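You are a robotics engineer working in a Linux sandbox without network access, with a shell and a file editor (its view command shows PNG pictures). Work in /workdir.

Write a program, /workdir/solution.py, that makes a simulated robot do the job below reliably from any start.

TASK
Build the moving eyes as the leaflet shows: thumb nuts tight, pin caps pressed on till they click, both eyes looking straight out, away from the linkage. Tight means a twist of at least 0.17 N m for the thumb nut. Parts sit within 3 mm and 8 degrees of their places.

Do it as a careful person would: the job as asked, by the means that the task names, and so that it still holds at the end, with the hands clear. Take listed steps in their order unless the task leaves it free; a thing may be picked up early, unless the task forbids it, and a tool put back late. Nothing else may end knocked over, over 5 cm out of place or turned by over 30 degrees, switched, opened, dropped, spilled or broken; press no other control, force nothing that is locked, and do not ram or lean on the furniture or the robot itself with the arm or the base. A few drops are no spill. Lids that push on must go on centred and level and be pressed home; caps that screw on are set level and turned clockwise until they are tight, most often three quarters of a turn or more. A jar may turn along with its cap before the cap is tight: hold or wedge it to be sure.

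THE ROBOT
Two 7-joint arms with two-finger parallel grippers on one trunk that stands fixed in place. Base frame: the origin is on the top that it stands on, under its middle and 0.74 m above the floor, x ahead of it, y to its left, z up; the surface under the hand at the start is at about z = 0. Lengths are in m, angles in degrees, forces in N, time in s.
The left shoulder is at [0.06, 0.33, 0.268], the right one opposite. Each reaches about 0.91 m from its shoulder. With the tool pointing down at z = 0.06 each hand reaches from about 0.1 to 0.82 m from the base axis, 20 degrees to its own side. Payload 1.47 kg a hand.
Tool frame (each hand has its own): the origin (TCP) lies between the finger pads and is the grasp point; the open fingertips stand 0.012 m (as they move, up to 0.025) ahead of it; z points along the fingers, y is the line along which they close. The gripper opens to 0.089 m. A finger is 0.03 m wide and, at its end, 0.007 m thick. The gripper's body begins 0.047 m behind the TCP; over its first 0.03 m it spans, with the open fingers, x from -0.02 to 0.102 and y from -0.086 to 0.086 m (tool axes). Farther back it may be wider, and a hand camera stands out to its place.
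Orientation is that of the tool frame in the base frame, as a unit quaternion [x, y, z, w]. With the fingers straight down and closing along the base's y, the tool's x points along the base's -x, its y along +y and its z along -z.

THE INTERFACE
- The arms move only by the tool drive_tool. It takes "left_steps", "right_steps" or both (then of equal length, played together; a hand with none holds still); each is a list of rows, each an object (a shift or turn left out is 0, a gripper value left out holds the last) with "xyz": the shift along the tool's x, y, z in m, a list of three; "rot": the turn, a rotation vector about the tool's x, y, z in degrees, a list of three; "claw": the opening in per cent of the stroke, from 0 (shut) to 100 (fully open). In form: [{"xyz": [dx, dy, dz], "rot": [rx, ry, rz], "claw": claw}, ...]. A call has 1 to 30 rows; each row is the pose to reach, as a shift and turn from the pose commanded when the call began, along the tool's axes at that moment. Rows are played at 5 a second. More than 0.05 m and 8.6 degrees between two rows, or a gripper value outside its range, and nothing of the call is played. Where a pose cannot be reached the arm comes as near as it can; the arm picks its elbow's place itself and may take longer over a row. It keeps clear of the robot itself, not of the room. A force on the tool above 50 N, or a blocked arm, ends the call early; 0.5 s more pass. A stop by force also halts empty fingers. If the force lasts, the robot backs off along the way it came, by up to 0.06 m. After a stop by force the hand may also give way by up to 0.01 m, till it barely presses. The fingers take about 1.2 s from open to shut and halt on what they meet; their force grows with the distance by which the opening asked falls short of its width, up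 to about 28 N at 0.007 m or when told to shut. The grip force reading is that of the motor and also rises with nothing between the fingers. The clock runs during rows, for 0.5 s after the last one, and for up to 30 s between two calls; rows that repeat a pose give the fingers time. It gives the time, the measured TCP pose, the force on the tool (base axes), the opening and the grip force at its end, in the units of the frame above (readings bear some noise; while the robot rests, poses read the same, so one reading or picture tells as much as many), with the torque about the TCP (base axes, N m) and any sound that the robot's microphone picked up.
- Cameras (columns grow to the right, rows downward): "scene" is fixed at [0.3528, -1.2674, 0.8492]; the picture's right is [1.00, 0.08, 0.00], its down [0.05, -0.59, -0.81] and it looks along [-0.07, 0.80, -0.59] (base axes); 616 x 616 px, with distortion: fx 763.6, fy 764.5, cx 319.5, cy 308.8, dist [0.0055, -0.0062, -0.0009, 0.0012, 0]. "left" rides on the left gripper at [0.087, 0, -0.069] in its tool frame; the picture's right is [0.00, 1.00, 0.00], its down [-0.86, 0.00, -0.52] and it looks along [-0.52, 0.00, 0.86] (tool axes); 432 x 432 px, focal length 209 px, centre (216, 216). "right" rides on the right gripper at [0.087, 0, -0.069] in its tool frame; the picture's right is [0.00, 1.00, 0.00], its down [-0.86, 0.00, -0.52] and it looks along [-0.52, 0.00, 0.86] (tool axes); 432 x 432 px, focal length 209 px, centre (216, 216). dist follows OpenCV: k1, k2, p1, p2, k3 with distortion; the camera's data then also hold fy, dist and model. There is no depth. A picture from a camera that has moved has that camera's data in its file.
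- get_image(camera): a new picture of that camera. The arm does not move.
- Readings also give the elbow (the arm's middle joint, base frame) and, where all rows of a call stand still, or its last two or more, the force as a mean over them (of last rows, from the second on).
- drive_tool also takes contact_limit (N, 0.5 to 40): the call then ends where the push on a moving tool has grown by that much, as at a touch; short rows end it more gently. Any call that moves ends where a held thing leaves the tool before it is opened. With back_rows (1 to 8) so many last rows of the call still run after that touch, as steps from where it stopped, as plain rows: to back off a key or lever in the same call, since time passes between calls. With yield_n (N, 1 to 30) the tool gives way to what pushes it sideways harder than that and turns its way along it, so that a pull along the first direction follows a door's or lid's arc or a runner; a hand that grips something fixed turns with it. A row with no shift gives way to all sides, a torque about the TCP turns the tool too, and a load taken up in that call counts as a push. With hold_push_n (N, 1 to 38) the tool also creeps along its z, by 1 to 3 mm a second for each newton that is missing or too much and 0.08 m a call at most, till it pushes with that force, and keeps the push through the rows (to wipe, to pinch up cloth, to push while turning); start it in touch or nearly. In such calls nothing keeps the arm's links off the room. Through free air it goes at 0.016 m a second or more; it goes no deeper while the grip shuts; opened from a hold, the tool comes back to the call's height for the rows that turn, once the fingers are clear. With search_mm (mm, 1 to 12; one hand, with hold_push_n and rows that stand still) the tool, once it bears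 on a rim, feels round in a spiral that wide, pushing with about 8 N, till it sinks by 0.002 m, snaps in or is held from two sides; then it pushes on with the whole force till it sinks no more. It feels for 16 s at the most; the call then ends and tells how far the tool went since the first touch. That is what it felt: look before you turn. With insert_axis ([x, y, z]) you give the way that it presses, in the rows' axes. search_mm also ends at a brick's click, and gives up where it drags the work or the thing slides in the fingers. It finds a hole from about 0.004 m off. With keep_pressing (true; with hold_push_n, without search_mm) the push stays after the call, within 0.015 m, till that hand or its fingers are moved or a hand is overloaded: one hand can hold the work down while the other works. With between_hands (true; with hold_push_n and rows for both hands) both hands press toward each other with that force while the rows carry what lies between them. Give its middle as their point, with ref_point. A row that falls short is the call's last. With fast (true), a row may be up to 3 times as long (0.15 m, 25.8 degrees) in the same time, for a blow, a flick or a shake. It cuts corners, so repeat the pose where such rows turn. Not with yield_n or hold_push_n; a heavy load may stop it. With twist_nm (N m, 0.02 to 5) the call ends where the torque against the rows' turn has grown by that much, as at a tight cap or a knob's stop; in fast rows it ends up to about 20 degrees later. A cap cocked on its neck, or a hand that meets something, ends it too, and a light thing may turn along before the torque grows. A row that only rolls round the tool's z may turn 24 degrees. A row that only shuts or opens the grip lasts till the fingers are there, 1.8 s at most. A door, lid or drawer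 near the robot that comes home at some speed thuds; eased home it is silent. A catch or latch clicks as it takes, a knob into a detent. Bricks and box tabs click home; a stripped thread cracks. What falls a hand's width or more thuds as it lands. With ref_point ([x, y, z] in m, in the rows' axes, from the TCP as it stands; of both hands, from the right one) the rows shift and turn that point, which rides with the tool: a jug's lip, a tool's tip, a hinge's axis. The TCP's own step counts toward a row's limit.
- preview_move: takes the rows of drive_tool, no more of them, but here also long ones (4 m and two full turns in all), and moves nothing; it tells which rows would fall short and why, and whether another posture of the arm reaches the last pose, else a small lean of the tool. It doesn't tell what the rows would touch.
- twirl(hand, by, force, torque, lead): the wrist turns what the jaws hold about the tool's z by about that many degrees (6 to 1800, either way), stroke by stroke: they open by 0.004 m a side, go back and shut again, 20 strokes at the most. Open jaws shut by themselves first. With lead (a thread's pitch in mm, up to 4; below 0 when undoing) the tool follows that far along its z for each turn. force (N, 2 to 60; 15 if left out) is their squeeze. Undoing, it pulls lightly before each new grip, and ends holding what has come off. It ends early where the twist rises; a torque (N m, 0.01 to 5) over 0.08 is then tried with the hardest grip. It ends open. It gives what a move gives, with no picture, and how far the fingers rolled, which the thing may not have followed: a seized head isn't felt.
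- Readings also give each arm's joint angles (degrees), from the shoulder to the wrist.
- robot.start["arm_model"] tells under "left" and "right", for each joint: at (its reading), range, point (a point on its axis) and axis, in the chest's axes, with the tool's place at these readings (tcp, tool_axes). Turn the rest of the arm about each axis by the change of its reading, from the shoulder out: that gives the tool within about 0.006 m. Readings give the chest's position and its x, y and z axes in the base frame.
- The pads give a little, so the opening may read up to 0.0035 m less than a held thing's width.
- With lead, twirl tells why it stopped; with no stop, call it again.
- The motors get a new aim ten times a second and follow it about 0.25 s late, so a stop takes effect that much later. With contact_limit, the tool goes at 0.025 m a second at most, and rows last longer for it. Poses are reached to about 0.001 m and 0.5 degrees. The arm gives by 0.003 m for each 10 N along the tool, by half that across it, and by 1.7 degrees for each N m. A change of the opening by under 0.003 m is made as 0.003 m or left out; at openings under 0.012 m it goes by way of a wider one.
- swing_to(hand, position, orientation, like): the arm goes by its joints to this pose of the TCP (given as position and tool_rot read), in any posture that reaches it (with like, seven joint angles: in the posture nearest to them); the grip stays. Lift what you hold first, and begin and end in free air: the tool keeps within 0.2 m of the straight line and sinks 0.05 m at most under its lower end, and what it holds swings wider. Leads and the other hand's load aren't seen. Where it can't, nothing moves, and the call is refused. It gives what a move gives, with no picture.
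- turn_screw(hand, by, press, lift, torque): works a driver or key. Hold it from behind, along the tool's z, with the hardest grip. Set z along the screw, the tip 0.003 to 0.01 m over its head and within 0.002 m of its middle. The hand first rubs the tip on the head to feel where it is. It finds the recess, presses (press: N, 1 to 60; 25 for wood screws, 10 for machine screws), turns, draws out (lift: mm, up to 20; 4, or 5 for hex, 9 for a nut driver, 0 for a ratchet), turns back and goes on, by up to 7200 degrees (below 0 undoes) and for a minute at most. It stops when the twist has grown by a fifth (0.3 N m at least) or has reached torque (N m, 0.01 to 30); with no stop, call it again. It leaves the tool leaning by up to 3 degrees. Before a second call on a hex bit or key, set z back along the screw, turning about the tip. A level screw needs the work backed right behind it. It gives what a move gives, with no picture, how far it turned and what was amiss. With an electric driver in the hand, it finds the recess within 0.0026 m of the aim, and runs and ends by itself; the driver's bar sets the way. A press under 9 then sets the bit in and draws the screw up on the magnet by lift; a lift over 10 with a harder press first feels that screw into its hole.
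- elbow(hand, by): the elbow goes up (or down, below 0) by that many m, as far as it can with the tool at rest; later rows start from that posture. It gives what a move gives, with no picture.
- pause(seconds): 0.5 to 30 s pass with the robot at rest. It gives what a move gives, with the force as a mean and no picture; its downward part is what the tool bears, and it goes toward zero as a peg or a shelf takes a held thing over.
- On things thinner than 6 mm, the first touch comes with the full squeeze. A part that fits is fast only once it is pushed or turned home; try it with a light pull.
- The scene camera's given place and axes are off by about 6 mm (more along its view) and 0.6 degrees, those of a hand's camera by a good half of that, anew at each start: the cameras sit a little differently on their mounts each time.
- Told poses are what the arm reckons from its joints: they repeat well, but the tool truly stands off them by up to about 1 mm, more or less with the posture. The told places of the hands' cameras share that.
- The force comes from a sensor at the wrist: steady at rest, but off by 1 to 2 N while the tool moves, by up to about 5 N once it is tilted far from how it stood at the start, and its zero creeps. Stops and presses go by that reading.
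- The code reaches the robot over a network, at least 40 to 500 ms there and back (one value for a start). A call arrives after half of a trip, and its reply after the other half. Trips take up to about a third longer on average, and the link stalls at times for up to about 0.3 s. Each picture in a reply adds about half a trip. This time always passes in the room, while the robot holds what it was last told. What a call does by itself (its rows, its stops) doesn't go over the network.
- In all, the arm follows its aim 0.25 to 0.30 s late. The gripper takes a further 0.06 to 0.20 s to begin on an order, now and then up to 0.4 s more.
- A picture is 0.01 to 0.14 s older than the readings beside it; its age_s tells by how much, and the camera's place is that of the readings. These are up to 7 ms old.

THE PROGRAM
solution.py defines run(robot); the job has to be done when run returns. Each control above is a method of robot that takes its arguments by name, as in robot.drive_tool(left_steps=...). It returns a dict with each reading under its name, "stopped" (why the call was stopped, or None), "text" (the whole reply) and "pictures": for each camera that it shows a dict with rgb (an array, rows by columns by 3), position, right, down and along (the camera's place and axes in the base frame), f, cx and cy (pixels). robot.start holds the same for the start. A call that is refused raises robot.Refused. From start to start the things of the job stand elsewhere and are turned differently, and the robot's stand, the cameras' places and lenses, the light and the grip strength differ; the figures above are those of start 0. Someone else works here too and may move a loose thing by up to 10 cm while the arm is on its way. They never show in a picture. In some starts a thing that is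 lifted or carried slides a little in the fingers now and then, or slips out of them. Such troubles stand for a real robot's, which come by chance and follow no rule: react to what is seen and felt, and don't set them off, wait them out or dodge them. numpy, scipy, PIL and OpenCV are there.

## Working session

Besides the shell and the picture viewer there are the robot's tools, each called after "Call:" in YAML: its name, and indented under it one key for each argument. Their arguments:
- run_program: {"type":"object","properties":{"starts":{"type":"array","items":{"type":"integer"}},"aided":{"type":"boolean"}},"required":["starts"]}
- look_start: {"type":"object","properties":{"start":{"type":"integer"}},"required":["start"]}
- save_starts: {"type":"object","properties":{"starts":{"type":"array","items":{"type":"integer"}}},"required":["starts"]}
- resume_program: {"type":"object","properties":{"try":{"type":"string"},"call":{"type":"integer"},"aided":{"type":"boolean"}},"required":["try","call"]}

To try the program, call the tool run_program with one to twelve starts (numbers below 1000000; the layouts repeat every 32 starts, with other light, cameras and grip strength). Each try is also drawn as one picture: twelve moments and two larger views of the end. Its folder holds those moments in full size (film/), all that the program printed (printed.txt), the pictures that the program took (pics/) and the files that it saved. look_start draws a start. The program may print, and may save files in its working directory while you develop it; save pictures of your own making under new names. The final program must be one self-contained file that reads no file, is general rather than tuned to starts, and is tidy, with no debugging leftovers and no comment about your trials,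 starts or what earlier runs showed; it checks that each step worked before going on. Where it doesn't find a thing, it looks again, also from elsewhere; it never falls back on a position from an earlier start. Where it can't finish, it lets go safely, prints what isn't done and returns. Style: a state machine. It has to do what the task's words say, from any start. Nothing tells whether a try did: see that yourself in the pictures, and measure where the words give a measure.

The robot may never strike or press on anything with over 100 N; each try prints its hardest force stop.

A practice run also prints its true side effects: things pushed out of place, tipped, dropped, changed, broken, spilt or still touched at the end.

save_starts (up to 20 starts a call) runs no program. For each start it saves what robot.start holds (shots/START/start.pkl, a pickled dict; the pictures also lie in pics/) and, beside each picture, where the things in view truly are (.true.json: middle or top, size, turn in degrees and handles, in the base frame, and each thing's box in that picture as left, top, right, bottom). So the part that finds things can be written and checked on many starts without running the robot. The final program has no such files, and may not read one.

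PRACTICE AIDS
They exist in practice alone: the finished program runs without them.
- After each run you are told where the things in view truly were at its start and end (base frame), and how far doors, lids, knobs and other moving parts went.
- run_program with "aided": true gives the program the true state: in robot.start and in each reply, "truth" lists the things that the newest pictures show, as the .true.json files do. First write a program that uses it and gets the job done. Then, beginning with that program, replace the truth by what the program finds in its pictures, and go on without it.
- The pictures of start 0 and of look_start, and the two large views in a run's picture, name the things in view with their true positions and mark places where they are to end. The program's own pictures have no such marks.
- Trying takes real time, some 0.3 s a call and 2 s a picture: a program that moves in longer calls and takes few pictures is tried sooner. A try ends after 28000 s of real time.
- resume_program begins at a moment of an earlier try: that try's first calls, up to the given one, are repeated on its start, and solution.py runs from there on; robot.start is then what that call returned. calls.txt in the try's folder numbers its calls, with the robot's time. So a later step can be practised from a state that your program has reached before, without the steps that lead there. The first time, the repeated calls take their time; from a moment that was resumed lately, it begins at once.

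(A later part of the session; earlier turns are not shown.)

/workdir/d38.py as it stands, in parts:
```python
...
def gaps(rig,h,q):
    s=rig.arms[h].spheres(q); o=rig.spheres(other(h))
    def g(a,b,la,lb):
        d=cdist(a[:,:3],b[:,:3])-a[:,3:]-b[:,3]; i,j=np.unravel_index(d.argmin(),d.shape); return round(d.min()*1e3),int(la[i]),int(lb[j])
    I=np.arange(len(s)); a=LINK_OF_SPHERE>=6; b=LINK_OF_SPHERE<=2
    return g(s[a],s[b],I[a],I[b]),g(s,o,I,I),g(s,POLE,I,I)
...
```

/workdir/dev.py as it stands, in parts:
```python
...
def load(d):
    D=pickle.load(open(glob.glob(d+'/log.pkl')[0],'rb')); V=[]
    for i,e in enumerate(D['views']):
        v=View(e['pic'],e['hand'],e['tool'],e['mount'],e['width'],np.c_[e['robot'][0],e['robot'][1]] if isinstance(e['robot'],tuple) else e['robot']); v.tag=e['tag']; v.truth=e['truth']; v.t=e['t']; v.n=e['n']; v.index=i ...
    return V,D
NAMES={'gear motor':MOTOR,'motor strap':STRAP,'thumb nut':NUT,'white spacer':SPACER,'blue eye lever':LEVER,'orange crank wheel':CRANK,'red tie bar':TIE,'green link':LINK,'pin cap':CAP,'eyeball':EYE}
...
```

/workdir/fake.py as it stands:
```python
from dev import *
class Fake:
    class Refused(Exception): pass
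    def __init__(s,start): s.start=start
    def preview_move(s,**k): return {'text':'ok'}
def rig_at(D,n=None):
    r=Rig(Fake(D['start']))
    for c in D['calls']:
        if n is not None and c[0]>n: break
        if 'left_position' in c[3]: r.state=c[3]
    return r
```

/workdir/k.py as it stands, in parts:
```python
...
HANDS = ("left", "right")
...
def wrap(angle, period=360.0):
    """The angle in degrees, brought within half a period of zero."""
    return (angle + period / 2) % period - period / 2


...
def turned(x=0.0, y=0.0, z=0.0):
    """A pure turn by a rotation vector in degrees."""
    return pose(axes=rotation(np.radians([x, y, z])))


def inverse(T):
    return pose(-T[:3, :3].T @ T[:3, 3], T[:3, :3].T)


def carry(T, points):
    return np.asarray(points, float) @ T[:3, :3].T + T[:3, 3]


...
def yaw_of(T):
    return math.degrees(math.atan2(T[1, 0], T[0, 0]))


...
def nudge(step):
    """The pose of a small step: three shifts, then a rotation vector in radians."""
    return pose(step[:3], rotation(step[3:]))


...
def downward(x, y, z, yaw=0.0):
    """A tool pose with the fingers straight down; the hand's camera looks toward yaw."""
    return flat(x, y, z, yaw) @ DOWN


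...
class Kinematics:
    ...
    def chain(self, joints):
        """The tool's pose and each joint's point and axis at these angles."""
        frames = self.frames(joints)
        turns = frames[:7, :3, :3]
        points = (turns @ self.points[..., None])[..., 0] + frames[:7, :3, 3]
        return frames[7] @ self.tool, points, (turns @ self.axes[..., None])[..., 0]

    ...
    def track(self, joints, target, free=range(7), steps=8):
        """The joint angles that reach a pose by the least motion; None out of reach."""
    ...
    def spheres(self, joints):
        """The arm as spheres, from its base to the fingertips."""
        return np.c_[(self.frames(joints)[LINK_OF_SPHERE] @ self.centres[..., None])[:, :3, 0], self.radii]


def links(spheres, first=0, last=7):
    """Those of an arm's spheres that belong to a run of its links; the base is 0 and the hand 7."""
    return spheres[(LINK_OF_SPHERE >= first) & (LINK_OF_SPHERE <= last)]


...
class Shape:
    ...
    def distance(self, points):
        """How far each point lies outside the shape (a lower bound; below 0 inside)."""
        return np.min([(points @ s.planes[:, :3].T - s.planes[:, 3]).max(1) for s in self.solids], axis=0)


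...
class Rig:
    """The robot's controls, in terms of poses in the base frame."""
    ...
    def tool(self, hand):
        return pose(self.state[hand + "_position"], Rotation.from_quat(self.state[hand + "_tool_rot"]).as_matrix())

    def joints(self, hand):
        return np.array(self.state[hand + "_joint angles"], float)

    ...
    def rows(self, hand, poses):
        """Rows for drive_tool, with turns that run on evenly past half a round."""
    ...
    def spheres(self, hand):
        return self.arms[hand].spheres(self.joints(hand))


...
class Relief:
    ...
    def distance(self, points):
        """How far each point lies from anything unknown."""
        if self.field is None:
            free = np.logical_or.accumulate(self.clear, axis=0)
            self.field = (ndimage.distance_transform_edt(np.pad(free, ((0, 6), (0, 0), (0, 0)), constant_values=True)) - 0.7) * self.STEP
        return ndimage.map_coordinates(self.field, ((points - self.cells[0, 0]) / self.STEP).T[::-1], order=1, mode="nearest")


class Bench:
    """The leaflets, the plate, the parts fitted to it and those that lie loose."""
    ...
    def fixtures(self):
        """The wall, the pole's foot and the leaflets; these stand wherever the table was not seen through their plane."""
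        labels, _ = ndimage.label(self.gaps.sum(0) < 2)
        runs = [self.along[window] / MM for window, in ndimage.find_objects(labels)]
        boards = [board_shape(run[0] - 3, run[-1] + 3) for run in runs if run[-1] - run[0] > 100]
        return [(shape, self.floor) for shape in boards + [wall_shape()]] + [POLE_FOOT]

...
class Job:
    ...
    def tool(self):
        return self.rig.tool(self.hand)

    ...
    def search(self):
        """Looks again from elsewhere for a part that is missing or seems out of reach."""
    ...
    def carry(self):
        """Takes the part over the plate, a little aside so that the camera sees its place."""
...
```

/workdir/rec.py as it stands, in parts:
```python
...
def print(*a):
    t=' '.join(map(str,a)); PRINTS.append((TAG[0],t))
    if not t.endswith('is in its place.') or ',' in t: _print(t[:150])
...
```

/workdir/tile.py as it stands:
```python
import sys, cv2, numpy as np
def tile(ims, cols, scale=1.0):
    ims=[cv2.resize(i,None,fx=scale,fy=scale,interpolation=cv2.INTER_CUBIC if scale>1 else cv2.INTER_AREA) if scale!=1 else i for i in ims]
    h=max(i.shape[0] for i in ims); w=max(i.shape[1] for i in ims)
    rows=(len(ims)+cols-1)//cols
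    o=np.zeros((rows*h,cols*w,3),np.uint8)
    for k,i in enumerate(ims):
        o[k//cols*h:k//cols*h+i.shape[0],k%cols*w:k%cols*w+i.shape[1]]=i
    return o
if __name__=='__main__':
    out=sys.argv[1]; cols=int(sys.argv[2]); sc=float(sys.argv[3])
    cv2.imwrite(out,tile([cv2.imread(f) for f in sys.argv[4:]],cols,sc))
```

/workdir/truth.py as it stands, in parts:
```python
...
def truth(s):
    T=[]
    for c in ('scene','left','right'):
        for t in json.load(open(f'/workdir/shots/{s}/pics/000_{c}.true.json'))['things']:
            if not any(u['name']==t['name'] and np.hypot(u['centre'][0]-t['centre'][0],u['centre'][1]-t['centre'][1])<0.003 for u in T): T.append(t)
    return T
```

```bash
cd /workdir; cat > d39.py <<'E'
import pickle,re,collections,numpy as np
ok,bad=pickle.load(open('tmp/d38.pkl','rb'))
seen=set(); C=collections.Counter()
for r,n,h,G,t in bad:
    m=re.search(r'\(row (\d+): ([^;]*); short by ([\d.]+) m and ([\d.]+)',t)
    if not m: print('??',t); continue
    k=int(m[1])-1; C[m[2]]+=1
    key=(r,m[2],str(G[k]))
    if key in seen: continue
    seen.add(key)
    j=1 if 'other' in m[2] else None
    if C[m[2]+r]<5: print(r,n,h[0],m[2][-22:],m[3],m[4],'before',G[k-1] and (G[k-1][j] if j else G[k-1]) if k else '-','at',G[k] and (G[k][j] if j else G[k]))
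    C[m[2]+r]+=1
print([(k,v) for k,v in C.items() if 'start' not in k])
E
python3 d39.py | cut -c1-190
```

```text
021_start12 74 l uld meet the other arm 0.027 1.0 before (0, 21, 7) at (-21, 21, 7)
021_start12 75 l uld meet the other arm 0.021 1.0 before (6, 21, 7) at (-14, 21, 7)
021_start12 76 l uld meet the other arm 0.021 1.0 before (8, 21, 7) at (-16, 21, 7)
021_start12 77 l uld meet the other arm 0.009 0.0 before (17, 21, 7) at (-14, 21, 7)
021_start12 78 l uld meet the other arm 0.042 0.0 before (-10, 21, 7) at (-21, 21, 7)
021_start17 92 l uld meet the other arm 0.009 1.0 before (5, 23, 5) at (-2, 23, 5)
021_start17 95 l uld meet the other arm 0.027 0.0 before (3, 23, 5) at (-1, 20, 5)
021_start17 109 l uld meet the other arm 0.028 6.0 before (-1, 22, 5) at (-19, 23, 5)
021_start21 317 l uld meet the other arm 0.004 8.0 before (-10, 21, 7) at (-12, 21, 7)
021_start3 107 l  meet the robot's body 0.014 0.0 before ((372, 20, 7), (-2, 23, 5), (168, 7, 5)) at ((368, 20, 7), (1, 20, 5), (164, 7, 5))
021_start3 108 l  meet the robot's body 0.014 0.0 before ((370, 20, 7), (-2, 23, 5), (168, 7, 5)) at ((366, 20, 7), (3, 20, 5), (164, 7, 5))
021_start3 110 l uld meet the other arm 0.004 0.0 before (51, 23, 5) at (12, 23, 5)
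021_start3 111 l uld meet the other arm 0.037 0.0 before (18, 23, 5) at (-2, 23, 5)
021_start3 122 l uld meet the other arm 0.015 10.0 before (-6, 23, 5) at (-16, 23, 5)
021_start3 125 l uld meet the other arm 0.011 3.0 before (15, 23, 5) at (-1, 23, 5)
021_start3 128 l uld meet the other arm 0.008 3.0 before (8, 23, 5) at (-2, 23, 5)
021_start4 84 r uld meet the other arm 0.01 1.0 before (-9, 21, 7) at (-25, 21, 7)
021_start4 85 r uld meet the other arm 0.011 2.0 before (6, 21, 7) at (-25, 21, 7)
021_start4 86 r uld meet the other arm 0.011 2.0 before (6, 21, 7) at (-25, 21, 7)
021_start4 87 r uld meet the other arm 0.017 2.0 before (-8, 21, 7) at (-25, 21, 7)
021_start4 310 r  meet the robot's body 0.008 1.0 before - at ((382, 20, 7), (0, 29, 5), (165, 7, 5))
021_start7 268 l uld meet the other arm 0.004 0.0 before (14, 29, 5) at (1, 21, 7)
021_start8 117 r uld meet the other arm 0.01 3.0 before (5, 28, 5) at (-3, 28, 5)
021_start8 122 r uld meet the other arm 0.009 2.0 before - at (-3, 28, 6)
021_start8 133 r uld meet the other arm 0.009 3.0 before (21, 25, 6) at (12, 25, 5)
021_start8 604 r uld meet the other arm 0.007 12.0 before (3, 23, 5) at (-6, 23, 5)
021_start8 605 r uld meet the other arm 0.008 3.0 before (6, 21, 7) at (2, 23, 5)
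021_start9 338 l uld meet the other arm 0.01 1.0 before (5, 29, 5) at (-14, 21, 7)
021_start9 341 l uld meet the other arm 0.042 3.0 before (0, 29, 6) at (-14, 29, 5)
021_start9 342 l uld meet the other arm 0.027 3.0 before (5, 29, 5) at (-10, 21, 7)
021_start9 343 l uld meet the other arm 0.011 1.0 before (13, 29, 6) at (0, 29, 5)
021_start9 344 l uld meet the other arm 0.009 1.0 before (21, 29, 6) at (0, 29, 5)
024_start13 78 l  meet the robot's body 0.064 0.0 before ((252, 20, 7), (28, 23, 5), (125, 20, 3)) at ((264, 20, 8), (31, 25, 1), (108, 20, 1))
024_start13 79 l  meet the robot's body 0.064 0.0 before ((249, 20, 7), (28, 23, 5), (136, 20, 3)) at ((266, 20, 8), (31, 25, 1), (123, 20, 1))
024_start13 80 l  meet the robot's body 0.064 0.0 before ((251, 20, 7), (28, 23, 5), (130, 20, 3)) at ((265, 20, 8), (31, 25, 1), (114, 20, 1))
024_start13 81 l  meet the robot's body 0.064 0.0 before ((253, 20, 7), (28, 23, 5), (123, 20, 3)) at ((264, 20, 7), (31, 25, 1), (105, 20, 1))
024_start13 82 l  meet the robot's body 0.064 0.0 before ((249, 20, 7), (28, 23, 5), (136, 20, 3)) at ((265, 20, 8), (31, 25, 1), (122, 20, 1))
024_start14 384 l uld meet the other arm 0.011 2.0 before (18, 29, 5) at (-2, 29, 5)
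024_start14 385 l uld meet the other arm 0.008 2.0 before (1, 29, 5) at (-2, 29, 5)
024_start14 386 l uld meet the other arm 0.011 0.0 before (6, 23, 5) at (-2, 29, 5)
024_start14 387 l uld meet the other arm 0.025 6.0 before (6, 29, 5) at (-2, 29, 5)
024_start14 388 l uld meet the other arm 0.02 3.0 before (11, 25, 5) at (-8, 29, 5)
024_start15 30 r uld meet the other arm 0.007 0.0 before (26, 28, 6) at (-3, 28, 6)
024_start15 31 r uld meet the other arm 0.045 1.0 before (3, 28, 6) at (-24, 28, 6)
024_start15 32 r uld meet the other arm 0.004 0.0 before (30, 28, 7) at (-1, 28, 6)
024_start15 33 r uld meet the other arm 0.028 1.0 before (21, 24, 5) at (-10, 24, 5)
024_start15 34 r uld meet the other arm 0.013 1.0 before (36, 24, 6) at (11, 24, 5)
024_start20 26 l uld meet the other arm 0.005 5.0 before (-5, 28, 5) at (-15, 28, 5)
024_start20 29 l uld meet the other arm 0.011 10.0 before (-13, 28, 5) at (-20, 28, 5)
024_start20 32 l uld meet the other arm 0.023 4.0 before (-2, 28, 5) at (5, 28, 5)
024_start20 35 l uld meet the other arm 0.011 4.0 before (-2, 28, 5) at (-8, 28, 5)
024_start20 38 l uld meet the other arm 0.006 6.0 before (-3, 28, 5) at (-11, 28, 5)
024_start22 319 l  meet the robot's body 0.009 1.0 before ((348, 20, 7), (-2, 29, 5), (172, 11, 8)) at ((352, 20, 7), (-5, 29, 5), (161, 11, 7))
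024_start22 325 l uld meet the other arm 0.012 3.0 before (14, 29, 5) at (-5, 29, 5)
024_start22 329 l  meet the robot's body 0.032 5.0 before ((274, 20, 7), (0, 29, 5), (148, 17, 6)) at ((279, 20, 7), (8, 23, 5), (138, 17, 6))
024_start22 331 l  meet the robot's body 0.007 2.0 before ((292, 20, 7), (7, 29, 5), (146, 17, 6)) at ((293, 20, 7), (6, 29, 5), (133, 17, 6))
024_start22 332 l  meet the robot's body 0.02 3.0 before ((270, 20, 7), (0, 29, 5), (151, 17, 7)) at ((275, 20, 7), (5, 29, 5), (142, 17, 6))
024_start22 333 l  meet the robot's body 0.033 6.0 before ((285, 20, 7), (1, 29, 5), (143, 17, 6)) at ((286, 20, 7), (8, 23, 5), (133, 17, 6))
024_start22 387 l uld meet the other arm 0.004 5.0 before (-4, 28, 7) at (-12, 28, 7)
024_start22 417 l uld meet the other arm 0.0 6.0 before (-10, 28, 7) at (-15, 28, 7)
024_start23 638 l uld meet the other arm 0.012 1.0 before (13, 29, 5) at (-12, 29, 5)
024_start23 642 l uld meet the other arm 0.015 0.0 before (-7, 29, 5) at (-23, 29, 5)
024_start25 366 l uld meet the other arm 0.014 5.0 before (11, 21, 7) at (-5, 21, 7)
[('the arm would meet the other arm', 249), ("the arm would meet the robot's body", 60)]
```

```bash
cd /workdir; head -30 runs/026_start20/calls.txt | cut -c1-200; cat > d40.py <<'E'
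from d38 import *
out=[]
for r in sorted(glob.glob('runs/024*')+glob.glob('runs/021*')):
    D=pickle.load(open(r+'/log.pkl','rb')); rig=Rig(Fake(D['start']))
    for c in D['calls']:
        if c[1]=='drive_tool':
            h='left' if 'left_steps' in c[2] else 'right'; rows=c[2][h+'_steps']; arm=rig.arms[h]; T=rig.tool(h); q0=rig.joints(h)
            if len(rows)>3 and 'xyz' in rows[0] and len(c[2])==1:
                q=q0; G=[]; Q=[]
                for x in rows:
                    q=arm.track(q,T@nudge(np.r_[x.get('xyz',[0,0,0]),np.radians(x.get('rot',[0,0,0]))])) if q is not None else None
                    if q is not None: G.append([g[0] for g in gaps(rig,h,q)]); Q.append(q)
                q1=np.array(c[3][h+'_joint angles'])
                if q is not None: out.append((np.linalg.norm(arm.chain(q)[1][3]-arm.chain(q1)[1][3]),r[5:],c[0],h,q0,q,q1,np.min(G,0),min(map(arm.slack,Q)),max(abs(q[6]) for q in Q),c[3]['stopped']))
        if 'left_position' in c[3]: rig.state=c[3]
print(rig.arms['left'].limits.T,rig.arms['right'].limits.T)
pickle.dump(out,open('tmp/d40.pkl','wb'))
for o in sorted(out,key=lambda o:-o[0])[:30]: print(f'{o[0]:.3f}',*o[1:3],o[3][0],o[4],o[5],o[6],o[7],round(o[8]),round(o[9]),(o[10] or '')[:20])
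E
python3 d40.py
```

```text
1 3.8 s swing_to
2 7.8 s swing_to
3 12.1 s swing_to
4 13.2 s pause
5 13.3 s get_image
6 13.5 s get_image
7 15.9 s swing_to
8 17.0 s pause
9 17.2 s get_image
10 17.3 s get_image
11 19.6 s swing_to
12 20.7 s pause
13 20.8 s get_image
14 21.0 s get_image
15 23.2 s swing_to
16 24.4 s pause
17 24.5 s get_image
18 24.7 s get_image
19 26.9 s swing_to
20 28.1 s pause
21 28.2 s get_image
22 28.4 s get_image
23 30.6 s swing_to
24 31.8 s pause
25 31.9 s get_image
26 32.1 s get_image
27 38.3 s swing_to
28 39.4 s pause
29 39.6 s get_image
30 39.7 s get_image
[[-175. -116. -175.   -3. -175.  -95. -175.]
 [ 175.  118.  175.  181.  175.  178.  175.]] [[-175. -116. -175.   -3. -175.  -95. -175.]
 [ 175.  118.  175.  181.  175.  178.  175.]]
0.362 024_start14 107 l [ 65.  61.  16.  59. -34.  45.  47.] [ 58.  31.  15.  98. -29.  66. 135.] [ -8.  98. 109. 149. -91. 118. 129.] [105  -7  87] 19 135 stopped in row 13 (l
0.255 024_start15 185 l [ 69.  30.  20. 113. -28.  72. -15.] [ 67.  11.  24. 101. -20.  98. -27.] [ 28.  68. 106.  94. -60. 136.  12.] [202 -11  56] 57 28 
0.123 024_start16 204 r [  25.   16.  -15.  128.    6.   37. -161.] [   4.  -43.  -17.  174.  -16.   48. -133.] [  17.  -20.  -19.  157.   -4.   43. -146.] [ 55 341 185] 7 159 stopped in row 5 (ri
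0.122 021_start7 408 l [ 46.  26.  47. 124. -29.  41. -86.] [ 36.   4.  39. 131.   1.  48.  13.] [ -8.  27.  86. 130. -30.  53.  37.] [198  -8  67] 46 91 
0.115 024_start13 673 l [  54.   70.   37.   40.  -36.   77. -125.] [  -5.   21.   61.  125.  -25.   48. -123.] [ -19.   44.   80.  122.  -50.   62. -107.] [127  -3 100] 24 162 
0.097 021_start11 467 l [ 48.  -3.  16. 153.   1.  30. -36.] [ 42.  21.  23. 115. -12.  46. 115.] [ 35.   3.  30. 135.   1.  42.  76.] [110  93 133] 20 115 stopped in row 15 (l
0.079 021_start10 377 r [ 53.  51.  21.  71. -30.  66. -61.] [ 26. -16.  10. 157. -13.  41. -72.] [ 40.   0.  23. 135. -21.  50. -63.] [119  80 161] 22 72 stopped in row 7 (ri
0.071 021_start21 333 r [  1. -28.  25.  89.  13. 116. -16.] [-41. -26. -20.  89.  -9. 115.  12.] [-11. -33. -33.  88. -20. 119.  26.] [247  -8 187] 63 15 
0.066 021_start3 159 l [ 60.  41.  23.  84. -18.  59.  39.] [ 61.  46.  21.  84. -19.  54.  42.] [ 44.  55.  47.  82. -42.  62.  54.] [353  -4 167] 60 42 
0.053 024_start15 158 l [ 69.  30.  20. 113. -28.  72. -15.] [ 68.  20.  22. 110. -23.  82. -20.] [ 69.  30.  20. 113. -28.  72. -15.] [283 -12  83] 68 20 
0.053 024_start15 159 l [ 69.  30.  20. 113. -28.  72. -15.] [ 68.  20.  22. 110. -23.  82. -20.] [ 69.  30.  20. 113. -28.  72. -15.] [283 -12  83] 68 20 
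0.053 024_start15 160 l [ 69.  30.  20. 113. -28.  72. -15.] [ 68.  20.  22. 110. -23.  82. -20.] [ 69.  30.  20. 113. -28.  72. -15.] [283 -12  83] 68 20 
0.053 024_start15 161 l [ 69.  30.  20. 113. -28.  72. -15.] [ 68.  20.  22. 110. -23.  82. -20.] [ 69.  30.  20. 113. -28.  72. -15.] [283 -12  83] 68 20 
0.053 024_start15 162 l [ 69.  30.  20. 113. -28.  72. -15.] [ 68.  20.  22. 110. -23.  82. -20.] [ 69.  30.  20. 113. -28.  72. -15.] [283 -12  83] 68 20 
0.053 024_start15 163 l [ 69.  30.  20. 113. -28.  72. -15.] [ 68.  20.  22. 110. -23.  82. -20.] [ 69.  30.  20. 113. -28.  72. -15.] [283 -12  83] 68 20 
0.053 024_start15 164 l [ 69.  30.  20. 113. -28.  72. -15.] [ 68.  20.  22. 110. -23.  82. -20.] [ 69.  30.  20. 113. -28.  72. -15.] [283 -12  83] 68 20 
0.053 024_start15 165 l [ 69.  30.  20. 113. -28.  72. -15.] [ 68.  20.  22. 110. -23.  82. -20.] [ 69.  30.  20. 113. -28.  72. -15.] [283 -12  83] 68 20 
0.053 024_start15 166 l [ 69.  30.  20. 113. -28.  72. -15.] [ 68.  20.  22. 110. -23.  82. -20.] [ 69.  30.  20. 113. -28.  72. -15.] [283 -12  83] 68 20 
0.053 024_start15 167 l [ 69.  30.  20. 113. -28.  72. -15.] [ 68.  20.  22. 110. -23.  82. -20.] [ 69.  30.  20. 113. -28.  72. -15.] [283 -12  83] 68 20 
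0.053 024_start15 168 l [ 69.  30.  20. 113. -28.  72. -15.] [ 68.  20.  22. 110. -23.  82. -20.] [ 69.  30.  20. 113. -28.  72. -15.] [283 -12  83] 68 20 
0.053 024_start15 169 l [ 69.  30.  20. 113. -28.  72. -15.] [ 68.  20.  22. 110. -23.  82. -20.] [ 69.  30.  20. 113. -28.  72. -15.] [283 -12  83] 68 20 
0.053 024_start15 170 l [ 69.  30.  20. 113. -28.  72. -15.] [ 68.  20.  22. 110. -23.  82. -20.] [ 69.  30.  20. 113. -28.  72. -15.] [283 -12  83] 68 20 
0.053 024_start15 171 l [ 69.  30.  20. 113. -28.  72. -15.] [ 68.  20.  22. 110. -23.  82. -20.] [ 69.  30.  20. 113. -28.  72. -15.] [283 -12  83] 68 20 
0.053 024_start15 172 l [ 69.  30.  20. 113. -28.  72. -15.] [ 68.  20.  22. 110. -23.  82. -20.] [ 69.  30.  20. 113. -28.  72. -15.] [283 -12  83] 68 20 
0.053 024_start15 173 l [ 69.  30.  20. 113. -28.  72. -15.] [ 68.  20.  22. 110. -23.  82. -20.] [ 69.  30.  20. 113. -28.  72. -15.] [283 -12  83] 68 20 
0.053 024_start15 174 l [ 69.  30.  20. 113. -28.  72. -15.] [ 68.  20.  22. 110. -23.  82. -20.] [ 69.  30.  20. 113. -28.  72. -15.] [283 -12  83] 68 20 
0.053 024_start15 175 l [ 69.  30.  20. 113. -28.  72. -15.] [ 68.  20.  22. 110. -23.  82. -20.] [ 69.  30.  20. 113. -28.  72. -15.] [283 -12  83] 68 20 
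0.053 024_start15 176 l [ 69.  30.  20. 113. -28.  72. -15.] [ 68.  20.  22. 110. -23.  82. -20.] [ 69.  30.  20. 113. -28.  72. -15.] [283 -12  83] 68 20 
0.053 024_start15 177 l [ 69.  30.  20. 113. -28.  72. -15.] [ 68.  20.  22. 110. -23.  82. -20.] [ 69.  30.  20. 113. -28.  72. -15.] [283 -12  83] 68 20 
0.053 024_start15 178 l [ 69.  30.  20. 113. -28.  72. -15.] [ 68.  20.  22. 110. -23.  82. -20.] [ 69.  30.  20. 113. -28.  72. -15.] [283 -12  83] 68 20 
```

```bash
cd /workdir; cat > d41.py <<'E'
from d27 import *
from d38 import gaps
np.set_printoptions(precision=0,suppress=True,linewidth=200)
out=pickle.load(open('tmp/d40.pkl','rb'))
for lo,hi in ((-99,0),(0,8),(8,15),(15,25),(25,50),(50,999)):
    e=np.array([o[0] for o in out if lo<=o[7].min()<hi and not o[10] and o[8]>5 and o[9]<170]); print(lo,hi,len(e),np.percentile(e,[50,90,99,100])*1e3)
for r in sorted(glob.glob('runs/024*')+glob.glob('runs/021*')):
    D=pickle.load(open(r+'/log.pkl','rb')); rig=Rig(Fake(D['start'])); X=D['extra']
    b=Bench(X['floor'],X['tints'],[np.zeros(3)]); b.gaps=X['gaps']; room=b.fixtures(); low=[]
    for c in D['calls']:
        if 'left_position' not in c[3]: continue
        rig.state=c[3]
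        g=min((round(1e3*(d:=shape.distance(carry(inverse(T),rig.spheres(h)[5:22,:3]))-rig.spheres(h)[5:22,3]).min()),h,int(d.argmin())+5,k-len(room)) for h in HANDS for k,(shape,T) in enumerate(room))
        low.append((g,c[0]))
        if any('leant' in k for k in c[3]): print('  LEANT',r[5:],c[0],c[4],[(k,c[3][k]) for k in c[3] if 'leant' in k],g,[gaps(rig,h,rig.joints(h)) for h in HANDS[:1]])
    print(r[5:],min(low),round(yaw_of(X['floor'])),[round(1e3*room[-2][0].distance(carry(inverse(X['floor']),a.shoulder[None]))[0]) for a in rig.arms.values()])
E
python3 d41.py 2>&1 | cut -c1-260
```

```text
-99 0 40 [ 53.  67. 203. 255.]
0 8 40 [2. 6. 7. 8.]
8 15 44 [1. 4. 7. 7.]
15 25 59 [2. 4. 6. 8.]
25 50 197 [ 2.  6. 13. 25.]
50 999 2913 [ 1.  4.  9. 37.]
021_start10 ((18, 'left', 14, -2), 409) -44 [235, 710]
021_start11 ((76, 'left', 19, -4), 737) -46 [251, 712]
021_start12 ((22, 'left', 19, -2), 437) -45 [245, 711]
021_start17 ((82, 'left', 12, -2), 113) -45 [243, 713]
021_start2 ((33, 'left', 21, -2), 1069) -47 [266, 715]
021_start21 ((74, 'left', 19, -2), 671) -46 [253, 714]
021_start3 ((57, 'right', 21, -6), 902) -46 [248, 711]
021_start4 ((60, 'left', 21, -5), 326) -91 [661, 651]
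021_start6 ((-4, 'left', 19, -2), 414) -44 [240, 711]
021_start7 ((34, 'left', 21, -2), 725) -47 [267, 717]
021_start8 ((56, 'left', 21, -5), 397) -91 [661, 652]
021_start9 ((22, 'left', 21, -2), 228) -46 [256, 713]
024_start1 ((41, 'right', 21, -3), 621) -45 [245, 712]
024_start13 ((71, 'left', 21, -4), 846) -89 [652, 659]
  LEANT 024_start14 107 1:carry [('the left upper arm leant on something, up to 89 N', '')] (-38, 'left', 11, -2) [((111, 20, 6), (155, 21, 7), (87, 29, 1))]
  LEANT 024_start14 108 1:carry [('the left upper arm leant on something, up to 39 N', '')] (-12, 'left', 11, -2) [((148, 20, 6), (116, 21, 7), (103, 29, 1))]
024_start14 ((-38, 'left', 11, -2), 107) -45 [228, 698]
024_start15 ((90, 'left', 21, -1), 113) -90 [609, 606]
  LEANT 024_start16 349 3:set_down [('the right wrist leant on something, up to 7 N', '')] (77, 'left', 19, -2) [((218, 27, 4), (390, 25, 6), (207, 5, 3))]
  LEANT 024_start16 351 3:set_down [('the right wrist leant on something, up to 15 N', '')] (77, 'left', 19, -2) [((218, 27, 4), (385, 25, 7), (207, 5, 3))]
024_start16 ((67, 'left', 19, -2), 433) -45 [241, 710]
024_start19 ((75, 'right', 21, -5), 562) -45 [243, 712]
024_start20 ((113, 'left', 21, -2), 173) -90 [665, 664]
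024_start22 ((81, 'left', 19, -2), 276) -45 [247, 712]
024_start23 ((81, 'left', 19, -5), 617) -47 [256, 709]
  LEANT 024_start24 386 5:hunt [('the left forearm leant on something, up to 39 N', '')] (-10, 'left', 14, -2) [((166, 28, 4), (326, 28, 7), (237, 5, 3))]
024_start24 ((-16, 'left', 14, -2), 389) -45 [249, 713]
024_start25 ((19, 'left', 19, -2), 630) -45 [242, 711]
024_start5 ((27, 'right', 21, -5), 308) -44 [229, 707]
```

```bash
cd /workdir; cat d11.py; echo ------; cat d12.py; echo -----; ls runs | sed 's/_start/ /' | awk '{a[$1]=a[$1]" "$2} END{for(k in a) print k,a[k]}' | sort; cat truth.py; du -sh runs
```

```text
from d7 import *
for i in range(12):
    b,mv,pl=setup(i); out=[]; t0=time.time()
    for st in STEPS:
        m=pl.choose(st)
        if not m or m.score<0.25 or m.skew: out.append((st.name,m and (m.hand,m.lean,m.skew,m.hold,round(float(m.score),2),m.part.pose[:2,3].round(2).tolist(),m.spot is not None and m.spot[:2,3].round(2).tolist()) or [p.pose[:2,3].round(3).tolist() for p in b.loose if p.kind is st.kind]))
        b.fitted[st.name]=Part(st.kind,b.seat(st))
        if m: b.loose.remove(m.part)
    print(SURVEYS[i][-7:],round(time.time()-t0),*out,sep='\n   ')
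------
from d7 import *
cases={'start1':[(0.702,-0.138)],'start26':[(0.439,-0.075)],'start5':[(0.764,-0.15)],'start6':[(0.551,-0.38),(0.35,0.241),(0.71,-0.16)],'start9':[(0.072,-0.084)],'start0':[(0.715,-0.107),(0.051,-0.054)],'start13':[(0.17,-0.28)],'start14':[(0.14,-0.24)],'start16':[(0.36,0.21),(0.52,-0.25)]}
for i,d in enumerate(SURVEYS):
    key=d.split('_')[-1]
    if key not in cases: continue
    b,mv,pl=setup(i)
    for xy in cases[key]:
        p=min(b.loose,key=lambda p:np.linalg.norm(p.pose[:2,3]-xy)); k=p.kind; res=[]
        for h,t,ly,lx in itertools.product(HANDS,range(0,360,15 if k.round else 180),(0,12,-12,22,-22,32,-32,45,-45),(0,) if k.round else (0,10,-10,20,-20)):
            G=grasp_pose(k,k.holds[0],t,ly); tip=flat(z=finger_reach(k.width*MM)); G=raised(G@tip@turned(x=lx)@inverse(tip),(k.width/2+12)*MM*abs(math.sin(math.radians(lx))))
            T=p.pose@G; w=k.width*MM+0.012
            r=hand_gap(T,w,b.room)
            if r<-0.012: continue
            q=mv.rig.arms[h].solve(T)
            if q is None: continue
            ag=mv.arm_gap(h,q,mv.column(other(h))); sl=mv.rig.arms[h].slack(q); g=finger_gap(T,w,b.around(but=p)+b.assembly())
            res.append((min(r*1000,ag*1000,g*1000*2,sl,163-abs(q[6])),h[0],t,ly,lx,round(r*1000),round(ag*1000),round(g*1000),round(sl),round(q[6])))
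        res.sort(key=lambda r:-r[0]); loc=carry(inverse(b.floor),p.pose[:3,3])
        print(key,k.name,xy,'uv',loc[:2].round(3),'yaw',round(wrap(yaw_of(p.pose)-yaw_of(b.floor),180)),[(round(s.corners[:,0].min(),3),round(s.corners[:,0].max(),3)) for s,_ in b.room[1:-2]][:2])
        print('   any  ',[r[1:] for r in res[:2]]); print('   no lx',[r[1:] for r in res if r[4]==0][:2]); print('   small',[r[1:] for r in res if r[4]==0 and abs(r[3])<=22][:2])
-----
002  1
004  0
005  13
006  13
007  13
008  13
009  26
010  26
011  0 1 15 20
012  0 15
013  0 15 20 29
014  1 13 14 16 23 26 4 5 6 9
015  18
016  18
017  18
018  13
019  18
020  18 21 3 7
021  10 11 12 17 2 21 3 4 6 7 8 9
022  2
023  11 12 4 9
024  1 13 14 15 16 19 20 22 23 24 25 5
025  20
026  20
import json,glob,numpy as np
def truth(s):
    T=[]
    for c in ('scene','left','right'):
        for t in json.load(open(f'/workdir/shots/{s}/pics/000_{c}.true.json'))['things']:
            if not any(u['name']==t['name'] and np.hypot(u['centre'][0]-t['centre'][0],u['centre'][1]-t['centre'][1])<0.003 for u in T): T.append(t)
    return T
3.7G	runs
```

```bash
cd /workdir; python3 - <<'E'
from truth import *
from dev import NAMES
import collections
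for t in truth(5): print({k:v for k,v in t.items() if k not in('box',)}) if t['name'] not in NAMES else None
for s in range(32):
    T=truth(s); print(s,sum(t['name'] in NAMES for t in T),[t['name'] for t in T if t['name'] not in NAMES])
E
cat d7.py
```

```text
{'name': 'eye drive plate', 'centre': [0.35, -0.144, 0.024], 'size': [0.225, 0.173, 0.047], 'yaw': -45.0, 'tilt': 0, 'foot_top_z': [0.0, 0.047]}
0 15 ['eye drive plate']
1 15 ['eye drive plate']
2 15 ['eye drive plate']
3 15 ['eye drive plate']
4 15 ['eye drive plate']
5 15 ['eye drive plate']
6 15 ['eye drive plate']
7 15 ['eye drive plate']
8 15 ['eye drive plate']
9 15 ['eye drive plate']
10 15 ['eye drive plate']
11 15 ['eye drive plate']
12 15 ['eye drive plate']
13 15 ['eye drive plate']
14 15 ['eye drive plate']
15 15 ['eye drive plate']
16 15 ['eye drive plate']
17 15 ['eye drive plate']
18 15 ['eye drive plate']
19 15 ['eye drive plate']
20 15 ['eye drive plate']
21 15 ['eye drive plate']
22 15 ['eye drive plate']
23 15 ['eye drive plate']
24 15 ['eye drive plate']
25 15 ['eye drive plate']
26 15 ['eye drive plate']
27 15 ['eye drive plate']
28 15 ['eye drive plate']
29 15 ['eye drive plate']
30 15 ['eye drive plate']
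31 15 ['eye drive plate']
from fake import *
import sys
def setup(i):
    d=SURVEYS[i]
    V,D=load(d); F=D['extra']['floor']; rig=rig_at(D); mv=Mover(rig)
    tints={h:table_tint([v for v in V if v.hand==h][:3],F) for h in HANDS}
    F=foot_line([v for v in V if v.tag=="survey"],tints,F); b=Bench(F,tints,[np.zeros(3)] + [a.shoulder for a in rig.arms.values()]); b.plate=tpose([t for t in all_truth(V) if 'plate' in t['name']][0])
    for v in V:
        if v.tag=='survey' or v.index%3==2: b.take_in(v)
    mv.room=b.room; return b,mv,Planner(mv,b)
def why(b,mv,part,h,T,w):
    a=mv.rig.arms[h]; q=a.solve(T); things=b.around(but=part)+b.assembly()
    g=[(round(finger_gap(T,w,[t])*1000,1),i) for i,t in enumerate(things)]
    return f"room {hand_gap(T,w,b.room)*1000:.0f} ease {mv.ease(h,T):.2f}/{mv.ease(h,raised(T,0.075)):.2f} "+('noik' if q is None else f"slack {a.slack(q):.0f} j7 {q[6]:.0f} armgap {mv.arm_gap(h,q,mv.column(other(h)))*1000:.0f}")+f" gap {min(g)}"
if __name__=='__main__':
    b,mv,pl=setup(10)
    for k in (MOTOR,STRAP,LINK):
        p=[p for p in b.loose if p.kind is k][0]
        for h in HANDS:
            for t in (0,180): print(k.name,h,t,why(b,mv,p,h,p.pose@grasp_pose(k,0,t,0),k.width*MM+0.012))
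    p=max([p for p in b.loose if p.kind is NUT],key=lambda p:p.pose[0,3]); print(carry(inverse(b.floor),p.pose[:3,3]))
    for lean in (22,-22):
        for t in range(0,360,30):
            T=p.pose@grasp_pose(NUT,0,t,lean); print(lean,round(yaw_of(T)),why(b,mv,p,'right',T,0.037))
    for st in STEPS[:10]: b.fitted[st.name]=Part(st.kind,b.seat(st))
    for h in HANDS:
        for t in (0,180): print('seat link',why(b,mv,None,h,b.plate@b.seat(STEPS[10])@grasp_pose(LINK,0,t,0),0.022))
```

```bash
cd /workdir; python3 - <<'E'
import pickle,numpy as np
L=pickle.load(open('runs/026_start20/links.pkl','rb'))
Q=[e['q']['right'] for e in L['out'] if e['cam']=='left']
rows=[l.split() for l in open('runs/026_start20/calls.txt')]
ts=[(float(r[1])-float(p[1])) for p,r,n in zip(rows,rows[1:],rows[2:]) if r[3]=='swing_to' and n[3]=='pause']
for a,b,t in zip(Q,Q[1:],ts[1:]): print(np.round(b-a).astype(int),round(t,1),round(abs(b-a).max()))
E
cat runs/026_start20/printed.txt | head; grep -n "twirl" -m3 -A0 runs/024_start16/calls.txt; python3 - <<'E'
import pickle,numpy as np
D=pickle.load(open('/workdir/runs/024_start16/log.pkl','rb'))
for c in D['calls']:
    if c[1]=='twirl' and c[0]<300: print(c[0],c[2],c[3]['stopped'],np.round(c[3][c[2]['hand']+'_joint angles']),c[3][c[2]['hand']+'_position'])
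print([p for p in D['prints']][:12])
D=pickle.load(open('/workdir/runs/024_start19/log.pkl','rb'))
for c in D['calls'][480:490]: print(c[0],c[4],c[1],str(c[2])[:90],c[3].get('stopped'),c[3].get('right_position'),c[3].get('right_ft_force'),c[3].get('heard'))
E
```

```text
[18  0  1  0  2 50 66] 2.4 66
[15  0  3  0  2  0 66] 2.3 66
[ 19   0   1   0   0 -50  67] 2.2 67
[22  0 -1  0 -1 50 68] 2.2 68
[19  0  1  0  1  0 66] 2.2 66
[  23    0   -2    0   -3  -50 -271] 6.2 271
[17  0  2  0  3 50 65] 2.3 65
[19  0  1  0  1  0 66] 2.3 66
[140  20  75   0   0 -50  67] 6.5 140
[ 8  0 12  0  0 50 66] 2.4 66
[  10    0    7    0    0    0 -272] 6.3 272
[-158  -20  -94   35   39  -50  144] 6.8 158
[-21   0   1   0 -39  20  67] 2.4 67
[-17   0  -2   0  39   0  68] 2.2 68
[ -18    0   -2    0  -41  -19 -272] 6.3 272
[-20   0   0   0  41  19  67] 2.2 67
[-23   0   2   0 -39   1  66] 2.3 66
[-18   0  -2   0  38 -20  68] 2.2 68
[-22   0   2   0 -39  20  66] 2.3 66
[ -15    0   -4    0   38   -1 -272] 6.2 272
[ -1  -1 -26 -70 -45 -19 -55] 3.1 70
[ 38   1   0   0   5  80 132] 3.5 132
[ 37   0   1   0   1   0 133] 4.4 133
[  41    0    0    0   -2  -80 -205] 4.9 205
[ 37   1   1   0   3  80 132] 3.5 132
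[159  20  77   0   0   0 135] 4.3 159
39
146:146 294.7 s twirl
--
149:149 306.5 s twirl
--
152:152 317.9 s twirl
146 {'hand': 'left', 'by': 150, 'lead': 1.0, 'torque': 0.25} None [ 60.  59.  31.  60. -28.  68. -16.] [0.2181, -0.3396, 0.071]
149 {'hand': 'left', 'by': 150, 'lead': 1.0, 'torque': 0.25} None [ 63.  58.  26.  59. -23.  67. -18.] [0.218, -0.3403, 0.0709]
152 {'hand': 'left', 'by': 150, 'lead': 1.0, 'torque': 0.25} None [ 63.  57.  25.  60. -22.  67. -18.] [0.2182, -0.3392, 0.0701]
155 {'hand': 'left', 'by': 150, 'lead': 1.0, 'torque': 0.25} None [ 64.  57.  24.  60. -21.  67. -18.] [0.218, -0.3399, 0.0707]
158 {'hand': 'left', 'by': 150, 'lead': 1.0, 'torque': 0.25} None [ 64.  57.  23.  60. -20.  67. -18.] [0.2182, -0.3398, 0.0698]
161 {'hand': 'left', 'by': 150, 'lead': 1.0, 'torque': 0.25} None [ 64.  57.  23.  60. -20.  66. -18.] [0.2181, -0.3394, 0.0692]
164 {'hand': 'left', 'by': 150, 'lead': 1.0, 'torque': 0.25} None [ 64.  57.  22.  60. -20.  66. -18.] [0.2181, -0.3397, 0.0689]
167 {'hand': 'left', 'by': 150, 'lead': 1.0, 'torque': 0.25} None [ 64.  57.  22.  60. -20.  66. -18.] [0.2182, -0.3398, 0.0685]
170 {'hand': 'left', 'by': 150, 'lead': 1.0, 'torque': 0.25} None [ 64.  57.  22.  60. -19.  66. -18.] [0.2182, -0.3395, 0.0683]
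173 {'hand': 'left', 'by': 150, 'lead': 1.0, 'torque': 0.25} None [ 65.  57.  22.  60. -19.  66. -17.] [0.2181, -0.3396, 0.0678]
176 {'hand': 'left', 'by': 150, 'lead': 1.0, 'torque': 0.25} None [ 65.  57.  22.  60. -19.  66. -17.] [0.2179, -0.3399, 0.0675]
179 {'hand': 'left', 'by': 150, 'lead': 1.0, 'torque': 0.25} None [ 65.  57.  22.  60. -19.  66. -17.] [0.2181, -0.3393, 0.0672]
182 {'hand': 'left', 'by': 150, 'lead': 1.0, 'torque': 0.25} None [ 65.  57.  22.  60. -19.  66. -17.] [0.218, -0.3398, 0.0669]
185 {'hand': 'left', 'by': 150, 'lead': 1.0, 'torque': 0.25} None [ 65.  57.  21.  60. -19.  66. -17.] [0.218, -0.3391, 0.0663]
249 {'hand': 'right', 'by': 60, 'lead': 1.0, 'torque': 0.25} the arm has no room for the strokes [  -0.  -47.  -23.  182.  -26.   43. -132.] [0.2593, -0.3822, 0.0698]
[('0:verify', 'The motor is in its place.'), ('1:verify', 'The strap is in its place.'), ('2:grasp', 'first nut, grasp: the thumb nut is not where it was'), ('2:verify', 'The first nut is in its place.'), ('3:carry', 'second nut, carry: the part slipped out of the right hand'), ('3:run_down', 'second nut, run_down: the nut does not turn as it should: the arm has no room for the strokes'), ('3:search', 'Giving up: no thumb nut was found within reach.'), ('3:retire', "Not done: second nut, first spacer, second spacer, first lever, second lever, crank, tie bar, link, first lever's cap, second lever's cap, tie bar's cap, crank's cap, first eye, second eye.")]
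481 12:approach drive_tool {'right_steps': [{'claw': 29.213483146067418}]} None [0.2493, -0.0073, 0.1077] [0.0, -0.2, 0.2] None
482 12:approach get_image {'camera': 'right'} None None None None
483 12:grasp drive_tool {'right_steps': [{'xyz': [-0.0005555532742857333, 0.000512849265213805, 0.0257801860959953 None [0.2482, -0.0061, 0.056] [-0.2, -0.4, 0.4] None
484 12:grasp drive_tool {'right_steps': [{'xyz': [-2.0189848344377703e-05, 2.2520851859220148e-06, 0.0027614360778 None [0.2481, -0.0067, 0.031] [-0.1, -0.3, 0.1] None
485 12:grasp get_image {'camera': 'right'} None None None None
486 12:grasp drive_tool {'right_steps': [{'claw': 6.741573033707866}]} stopped in row 1 (right hand): the force on the tool passed its limit at 50 N (the readings are from after the stop); the commanded pose is now the measured one [0.2482, -0.0067, 0.0312] [0.1, -0.3, 1.2] None
487 12:grasp drive_tool {'right_steps': [{'xyz': [8.457753690151865e-05, 6.293863483108897e-06, -0.029999880116886 None [0.2483, -0.0063, 0.0614] [-0.4, -0.4, 0.0] None
488 12:carry preview_move {'right_steps': [{'xyz': [0.0014529160529811389, -0.015950391049209145, -0.037455128591793 None None None None
489 12:carry drive_tool {'right_steps': [{'xyz': [0.0014529160529811389, -0.0159503910492092, -0.03745512859179335 None [0.3212, -0.1528, 0.1073] [-0.3, -0.3, -0.1] None
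490 12:carry elbow {'hand': 'right', 'by': 0.25} None [0.3214, -0.1526, 0.1072] [-0.2, -0.1, 0.1] None
```

```bash
cd /workdir; cat > d42.py <<'E'
from d38 import *
D=pickle.load(open('runs/024_start16/log.pkl','rb')); rig=Rig(Fake(D['start'])); arm=rig.arms['right']
def solve(T,seed):
    joints=np.array(seed,float); U,_,axes=arm.chain(joints)
    joints[6]=math.degrees(math.atan2(np.cross(U[:3,0],T[:3,0])@axes[6],U[:3,0]@T[:3,0]))
    q=arm.track(joints,T,free=(0,1,2,3,5,6),steps=25)
    if q is not None: q[6]=wrap(q[6])
    return q
for r in (0.13,0.16,0.2,0.25):
  for z in (0.03,0.14):
    T=downward(0.06+r,-0.33,z,0)
    for seed in ([90,15,-90,135,155,-50,0],[90,15,-90,135,-155,-50,0],[90,-15,-90,135,155,-50,0],[90,-15,-90,135,-155,-50,0]):
        q=solve(T,seed)
        if q is None or abs(q[0]-90)>70: continue
        out=[]
        for s in (1,-1):
            p=q
            for k in range(1,6): p=arm.track(p,T@turned(z=s*15*k)) if p is not None else None
            out.append(p if p is None else (p,gaps(rig,'right',p)[0]))
        print(r,z,seed[1],seed[4],q,gaps(rig,'right',q)[0],*out)
t=time.time()
for i in range(300): arm.solve(downward(0.4,-0.1,0.1,i))
print((time.time()-t)/300)
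E
python3 d42.py | sed 's/array//g'
```

```text
0.13 0.03 15 155 [ 56. -15. -43. 169. 155. -24.  37.] (-38, 28, 2) (([ 32., -10., -26., 167., 169., -22.,  92.]), (7, 25, 1)) (([ 78., -26., -56., 173., 134., -30.,  -8.]), (7, 24, 1))
0.13 0.03 15 -155 [ 124.   15. -137.  169. -155.  -24.  -37.] (-37, 28, 2) (([ 102.,   26., -124.,  173., -134.,  -31.,    9.]), (7, 25, 1)) (([ 149.,   10., -154.,  167., -169.,  -22.,  -92.]), (7, 24, 1))
0.13 0.03 -15 155 [ 56. -15. -43. 169. 155. -24.  37.] (-37, 28, 2) (([ 32., -10., -26., 167., 169., -22.,  92.]), (7, 25, 1)) (([ 78., -26., -56., 173., 134., -30.,  -8.]), (7, 24, 1))
0.13 0.03 -15 -155 [ 124.   15. -137.  169. -155.  -24.  -37.] (-38, 28, 2) (([ 102.,   26., -124.,  173., -134.,  -31.,    9.]), (7, 25, 1)) (([ 149.,   10., -154.,  167., -169.,  -22.,  -92.]), (7, 24, 1))
0.13 0.14 15 -155 [ 126.   42. -148.  163. -155.  -57.  -44.] (-36, 28, 3) (([ 102.,   57., -138.,  166., -142.,  -68.,    6.]), (5, 25, 3)) (([ 152.,   34., -163.,  161., -168.,  -52.,  -96.]), (5, 24, 3))
0.13 0.14 -15 155 [ 54. -42. -32. 163. 155. -57.  44.] (-36, 28, 3) (([ 28., -34., -17., 161., 168., -52.,  96.]), (5, 25, 3)) (([ 79., -57., -42., 166., 142., -68.,  -6.]), (5, 24, 3))
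0.16 0.03 15 155 [ 73. -11. -63. 163. 155. -24.  34.] (-10, 28, 2) (([ 51.,  -5., -47., 161., 170., -23.,  89.]), (37, 25, 1)) (([ 89., -27., -70., 168., 128., -33.,  -7.]), (36, 24, 1))
0.16 0.03 15 -155 [ 107.   11. -118.  163. -155.  -24.  -34.] (-10, 28, 2) (([  91.,   27., -110.,  168., -129.,  -33.,    7.]), (36, 25, 1)) (([ 129.,    5., -133.,  161., -170.,  -23.,  -89.]), (37, 24, 1))
0.16 0.03 -15 155 [ 73. -11. -62. 163. 155. -24.  34.] (-10, 28, 2) (([ 51.,  -5., -47., 161., 170., -23.,  89.]), (37, 25, 1)) (([ 89., -27., -70., 168., 129., -33.,  -7.]), (36, 24, 1))
0.16 0.03 -15 -155 [ 107.   11. -117.  163. -155.  -24.  -34.] (-10, 28, 2) (([  91.,   27., -110.,  168., -128.,  -33.,    7.]), (36, 25, 1)) (([ 129.,    5., -133.,  161., -170.,  -23.,  -89.]), (37, 24, 1))
0.16 0.14 15 -155 [ 125.   34. -143.  158. -155.  -54.  -39.] (-9, 28, 3) (([ 102.,   50., -132.,  161., -141.,  -64.,   13.]), (35, 25, 3)) (([ 150.,   27., -158.,  156., -168.,  -49.,  -94.]), (35, 24, 3))
0.16 0.14 -15 155 [ 55. -34. -37. 158. 155. -54.  39.] (-9, 28, 3) (([ 31., -27., -22., 156., 168., -49.,  94.]), (35, 25, 3)) (([ 78., -50., -48., 161., 141., -64., -13.]), (35, 24, 3))
0.2 0.03 15 155 [106. -11. -96. 155. 155. -26.  32.] (29, 28, 2) (([ 122.,   -5., -118.,  154.,  170.,  -24.,   88.]), (76, 25, 1)) (([101., -27., -84., 160., 127., -35., -10.]), (76, 24, 1))
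0.2 0.03 15 -155 [  74.   11.  -83.  155. -155.  -26.  -32.] (29, 28, 2) (([  79.,   27.,  -96.,  160., -127.,  -35.,   10.]), (76, 25, 1)) (([  58.,    5.,  -62.,  154., -170.,  -24.,  -88.]), (76, 24, 1))
0.2 0.03 -15 155 [106. -11. -97. 155. 155. -26.  32.] (29, 28, 2) (([ 122.,   -5., -118.,  154.,  170.,  -24.,   88.]), (76, 25, 1)) (([101., -27., -84., 160., 127., -35., -10.]), (76, 24, 1))
0.2 0.03 -15 -155 [  75.   11.  -84.  155. -155.  -26.  -32.] (29, 28, 2) (([  79.,   27.,  -96.,  160., -127.,  -35.,   10.]), (76, 25, 1)) (([  58.,    5.,  -62.,  154., -170.,  -24.,  -88.]), (76, 24, 1))
0.2 0.14 15 155 [ 62. -27. -47. 150. 155. -51.  35.] (27, 28, 4) (([ 40., -19., -32., 149., 167., -48.,  93.]), (75, 25, 3)) (([ 83., -43., -57., 153., 139., -61., -18.]), (75, 24, 3))
0.2 0.14 15 -155 [ 118.   27. -133.  150. -155.  -51.  -34.] (27, 28, 4) (([  97.,   43., -123.,  153., -139.,  -61.,   18.]), (75, 25, 3)) (([ 140.,   19., -148.,  149., -167.,  -48.,  -93.]), (75, 24, 3))
0.2 0.14 -15 155 [ 62. -27. -47. 150. 155. -51.  35.] (27, 28, 4) (([ 40., -19., -32., 149., 167., -48.,  93.]), (75, 25, 3)) (([ 83., -43., -57., 153., 139., -61., -18.]), (75, 24, 3))
0.2 0.14 -15 -155 [ 118.   27. -133.  150. -155.  -51.  -34.] (27, 28, 4) (([  97.,   43., -123.,  153., -139.,  -61.,   18.]), (75, 25, 3)) (([ 140.,   19., -148.,  149., -167.,  -48.,  -93.]), (75, 24, 3))
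0.25 0.03 15 155 [ 135.  -15. -127.  145.  155.  -29.   29.] (78, 28, 2) (([ 151.,  -11., -147.,  144.,  166.,  -27.,   91.]), (126, 25, 1)) (([ 119.,  -23., -107.,  148.,  137.,  -33.,  -26.]), (125, 24, 1))
0.25 0.03 15 -155 [  45.   15.  -53.  145. -155.  -29.  -29.] (79, 28, 2) (([  61.,   23.,  -74.,  148., -137.,  -33.,   26.]), (125, 25, 1)) (([  29.,   11.,  -33.,  144., -166.,  -27.,  -91.]), (126, 24, 1))
0.25 0.03 -15 155 [ 135.  -15. -127.  145.  155.  -29.   29.] (79, 28, 2) (([ 151.,  -11., -147.,  144.,  166.,  -27.,   91.]), (126, 25, 1)) (([ 119.,  -23., -106.,  148.,  137.,  -33.,  -26.]), (125, 24, 1))
0.25 0.03 -15 -155 [  45.   15.  -53.  145. -155.  -29.  -29.] (78, 28, 2) (([  61.,   23.,  -73.,  148., -137.,  -33.,   26.]), (125, 25, 1)) (([  29.,   11.,  -33.,  144., -166.,  -27.,  -91.]), (126, 24, 1))
0.25 0.14 15 155 [ 79. -21. -66. 141. 155. -51.  31.] (73, 28, 4) (([ 59., -10., -53., 139., 169., -47.,  88.]), (125, 25, 3)) (([ 95., -42., -70., 144., 135., -62., -19.]), (125, 24, 3))
0.25 0.14 15 -155 [ 100.   21. -113.  141. -155.  -51.  -31.] (74, 28, 4) (([  86.,   42., -110.,  144., -134.,  -62.,   19.]), (125, 25, 3)) (([ 121.,   10., -127.,  139., -169.,  -47.,  -88.]), (125, 24, 3))
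0.25 0.14 -15 155 [ 80. -21. -67. 141. 155. -51.  31.] (74, 28, 4) (([ 59., -10., -53., 139., 169., -47.,  88.]), (125, 25, 3)) (([ 95., -42., -70., 144., 134., -62., -19.]), (125, 24, 3))
0.25 0.14 -15 -155 [ 100.   21. -113.  141. -155.  -51.  -31.] (73, 28, 4) (([  86.,   42., -110.,  144., -134.,  -62.,   19.]), (125, 25, 3)) (([ 121.,   10., -127.,  139., -169.,  -47.,  -88.]), (125, 24, 3))
0.0003068796793619792
```

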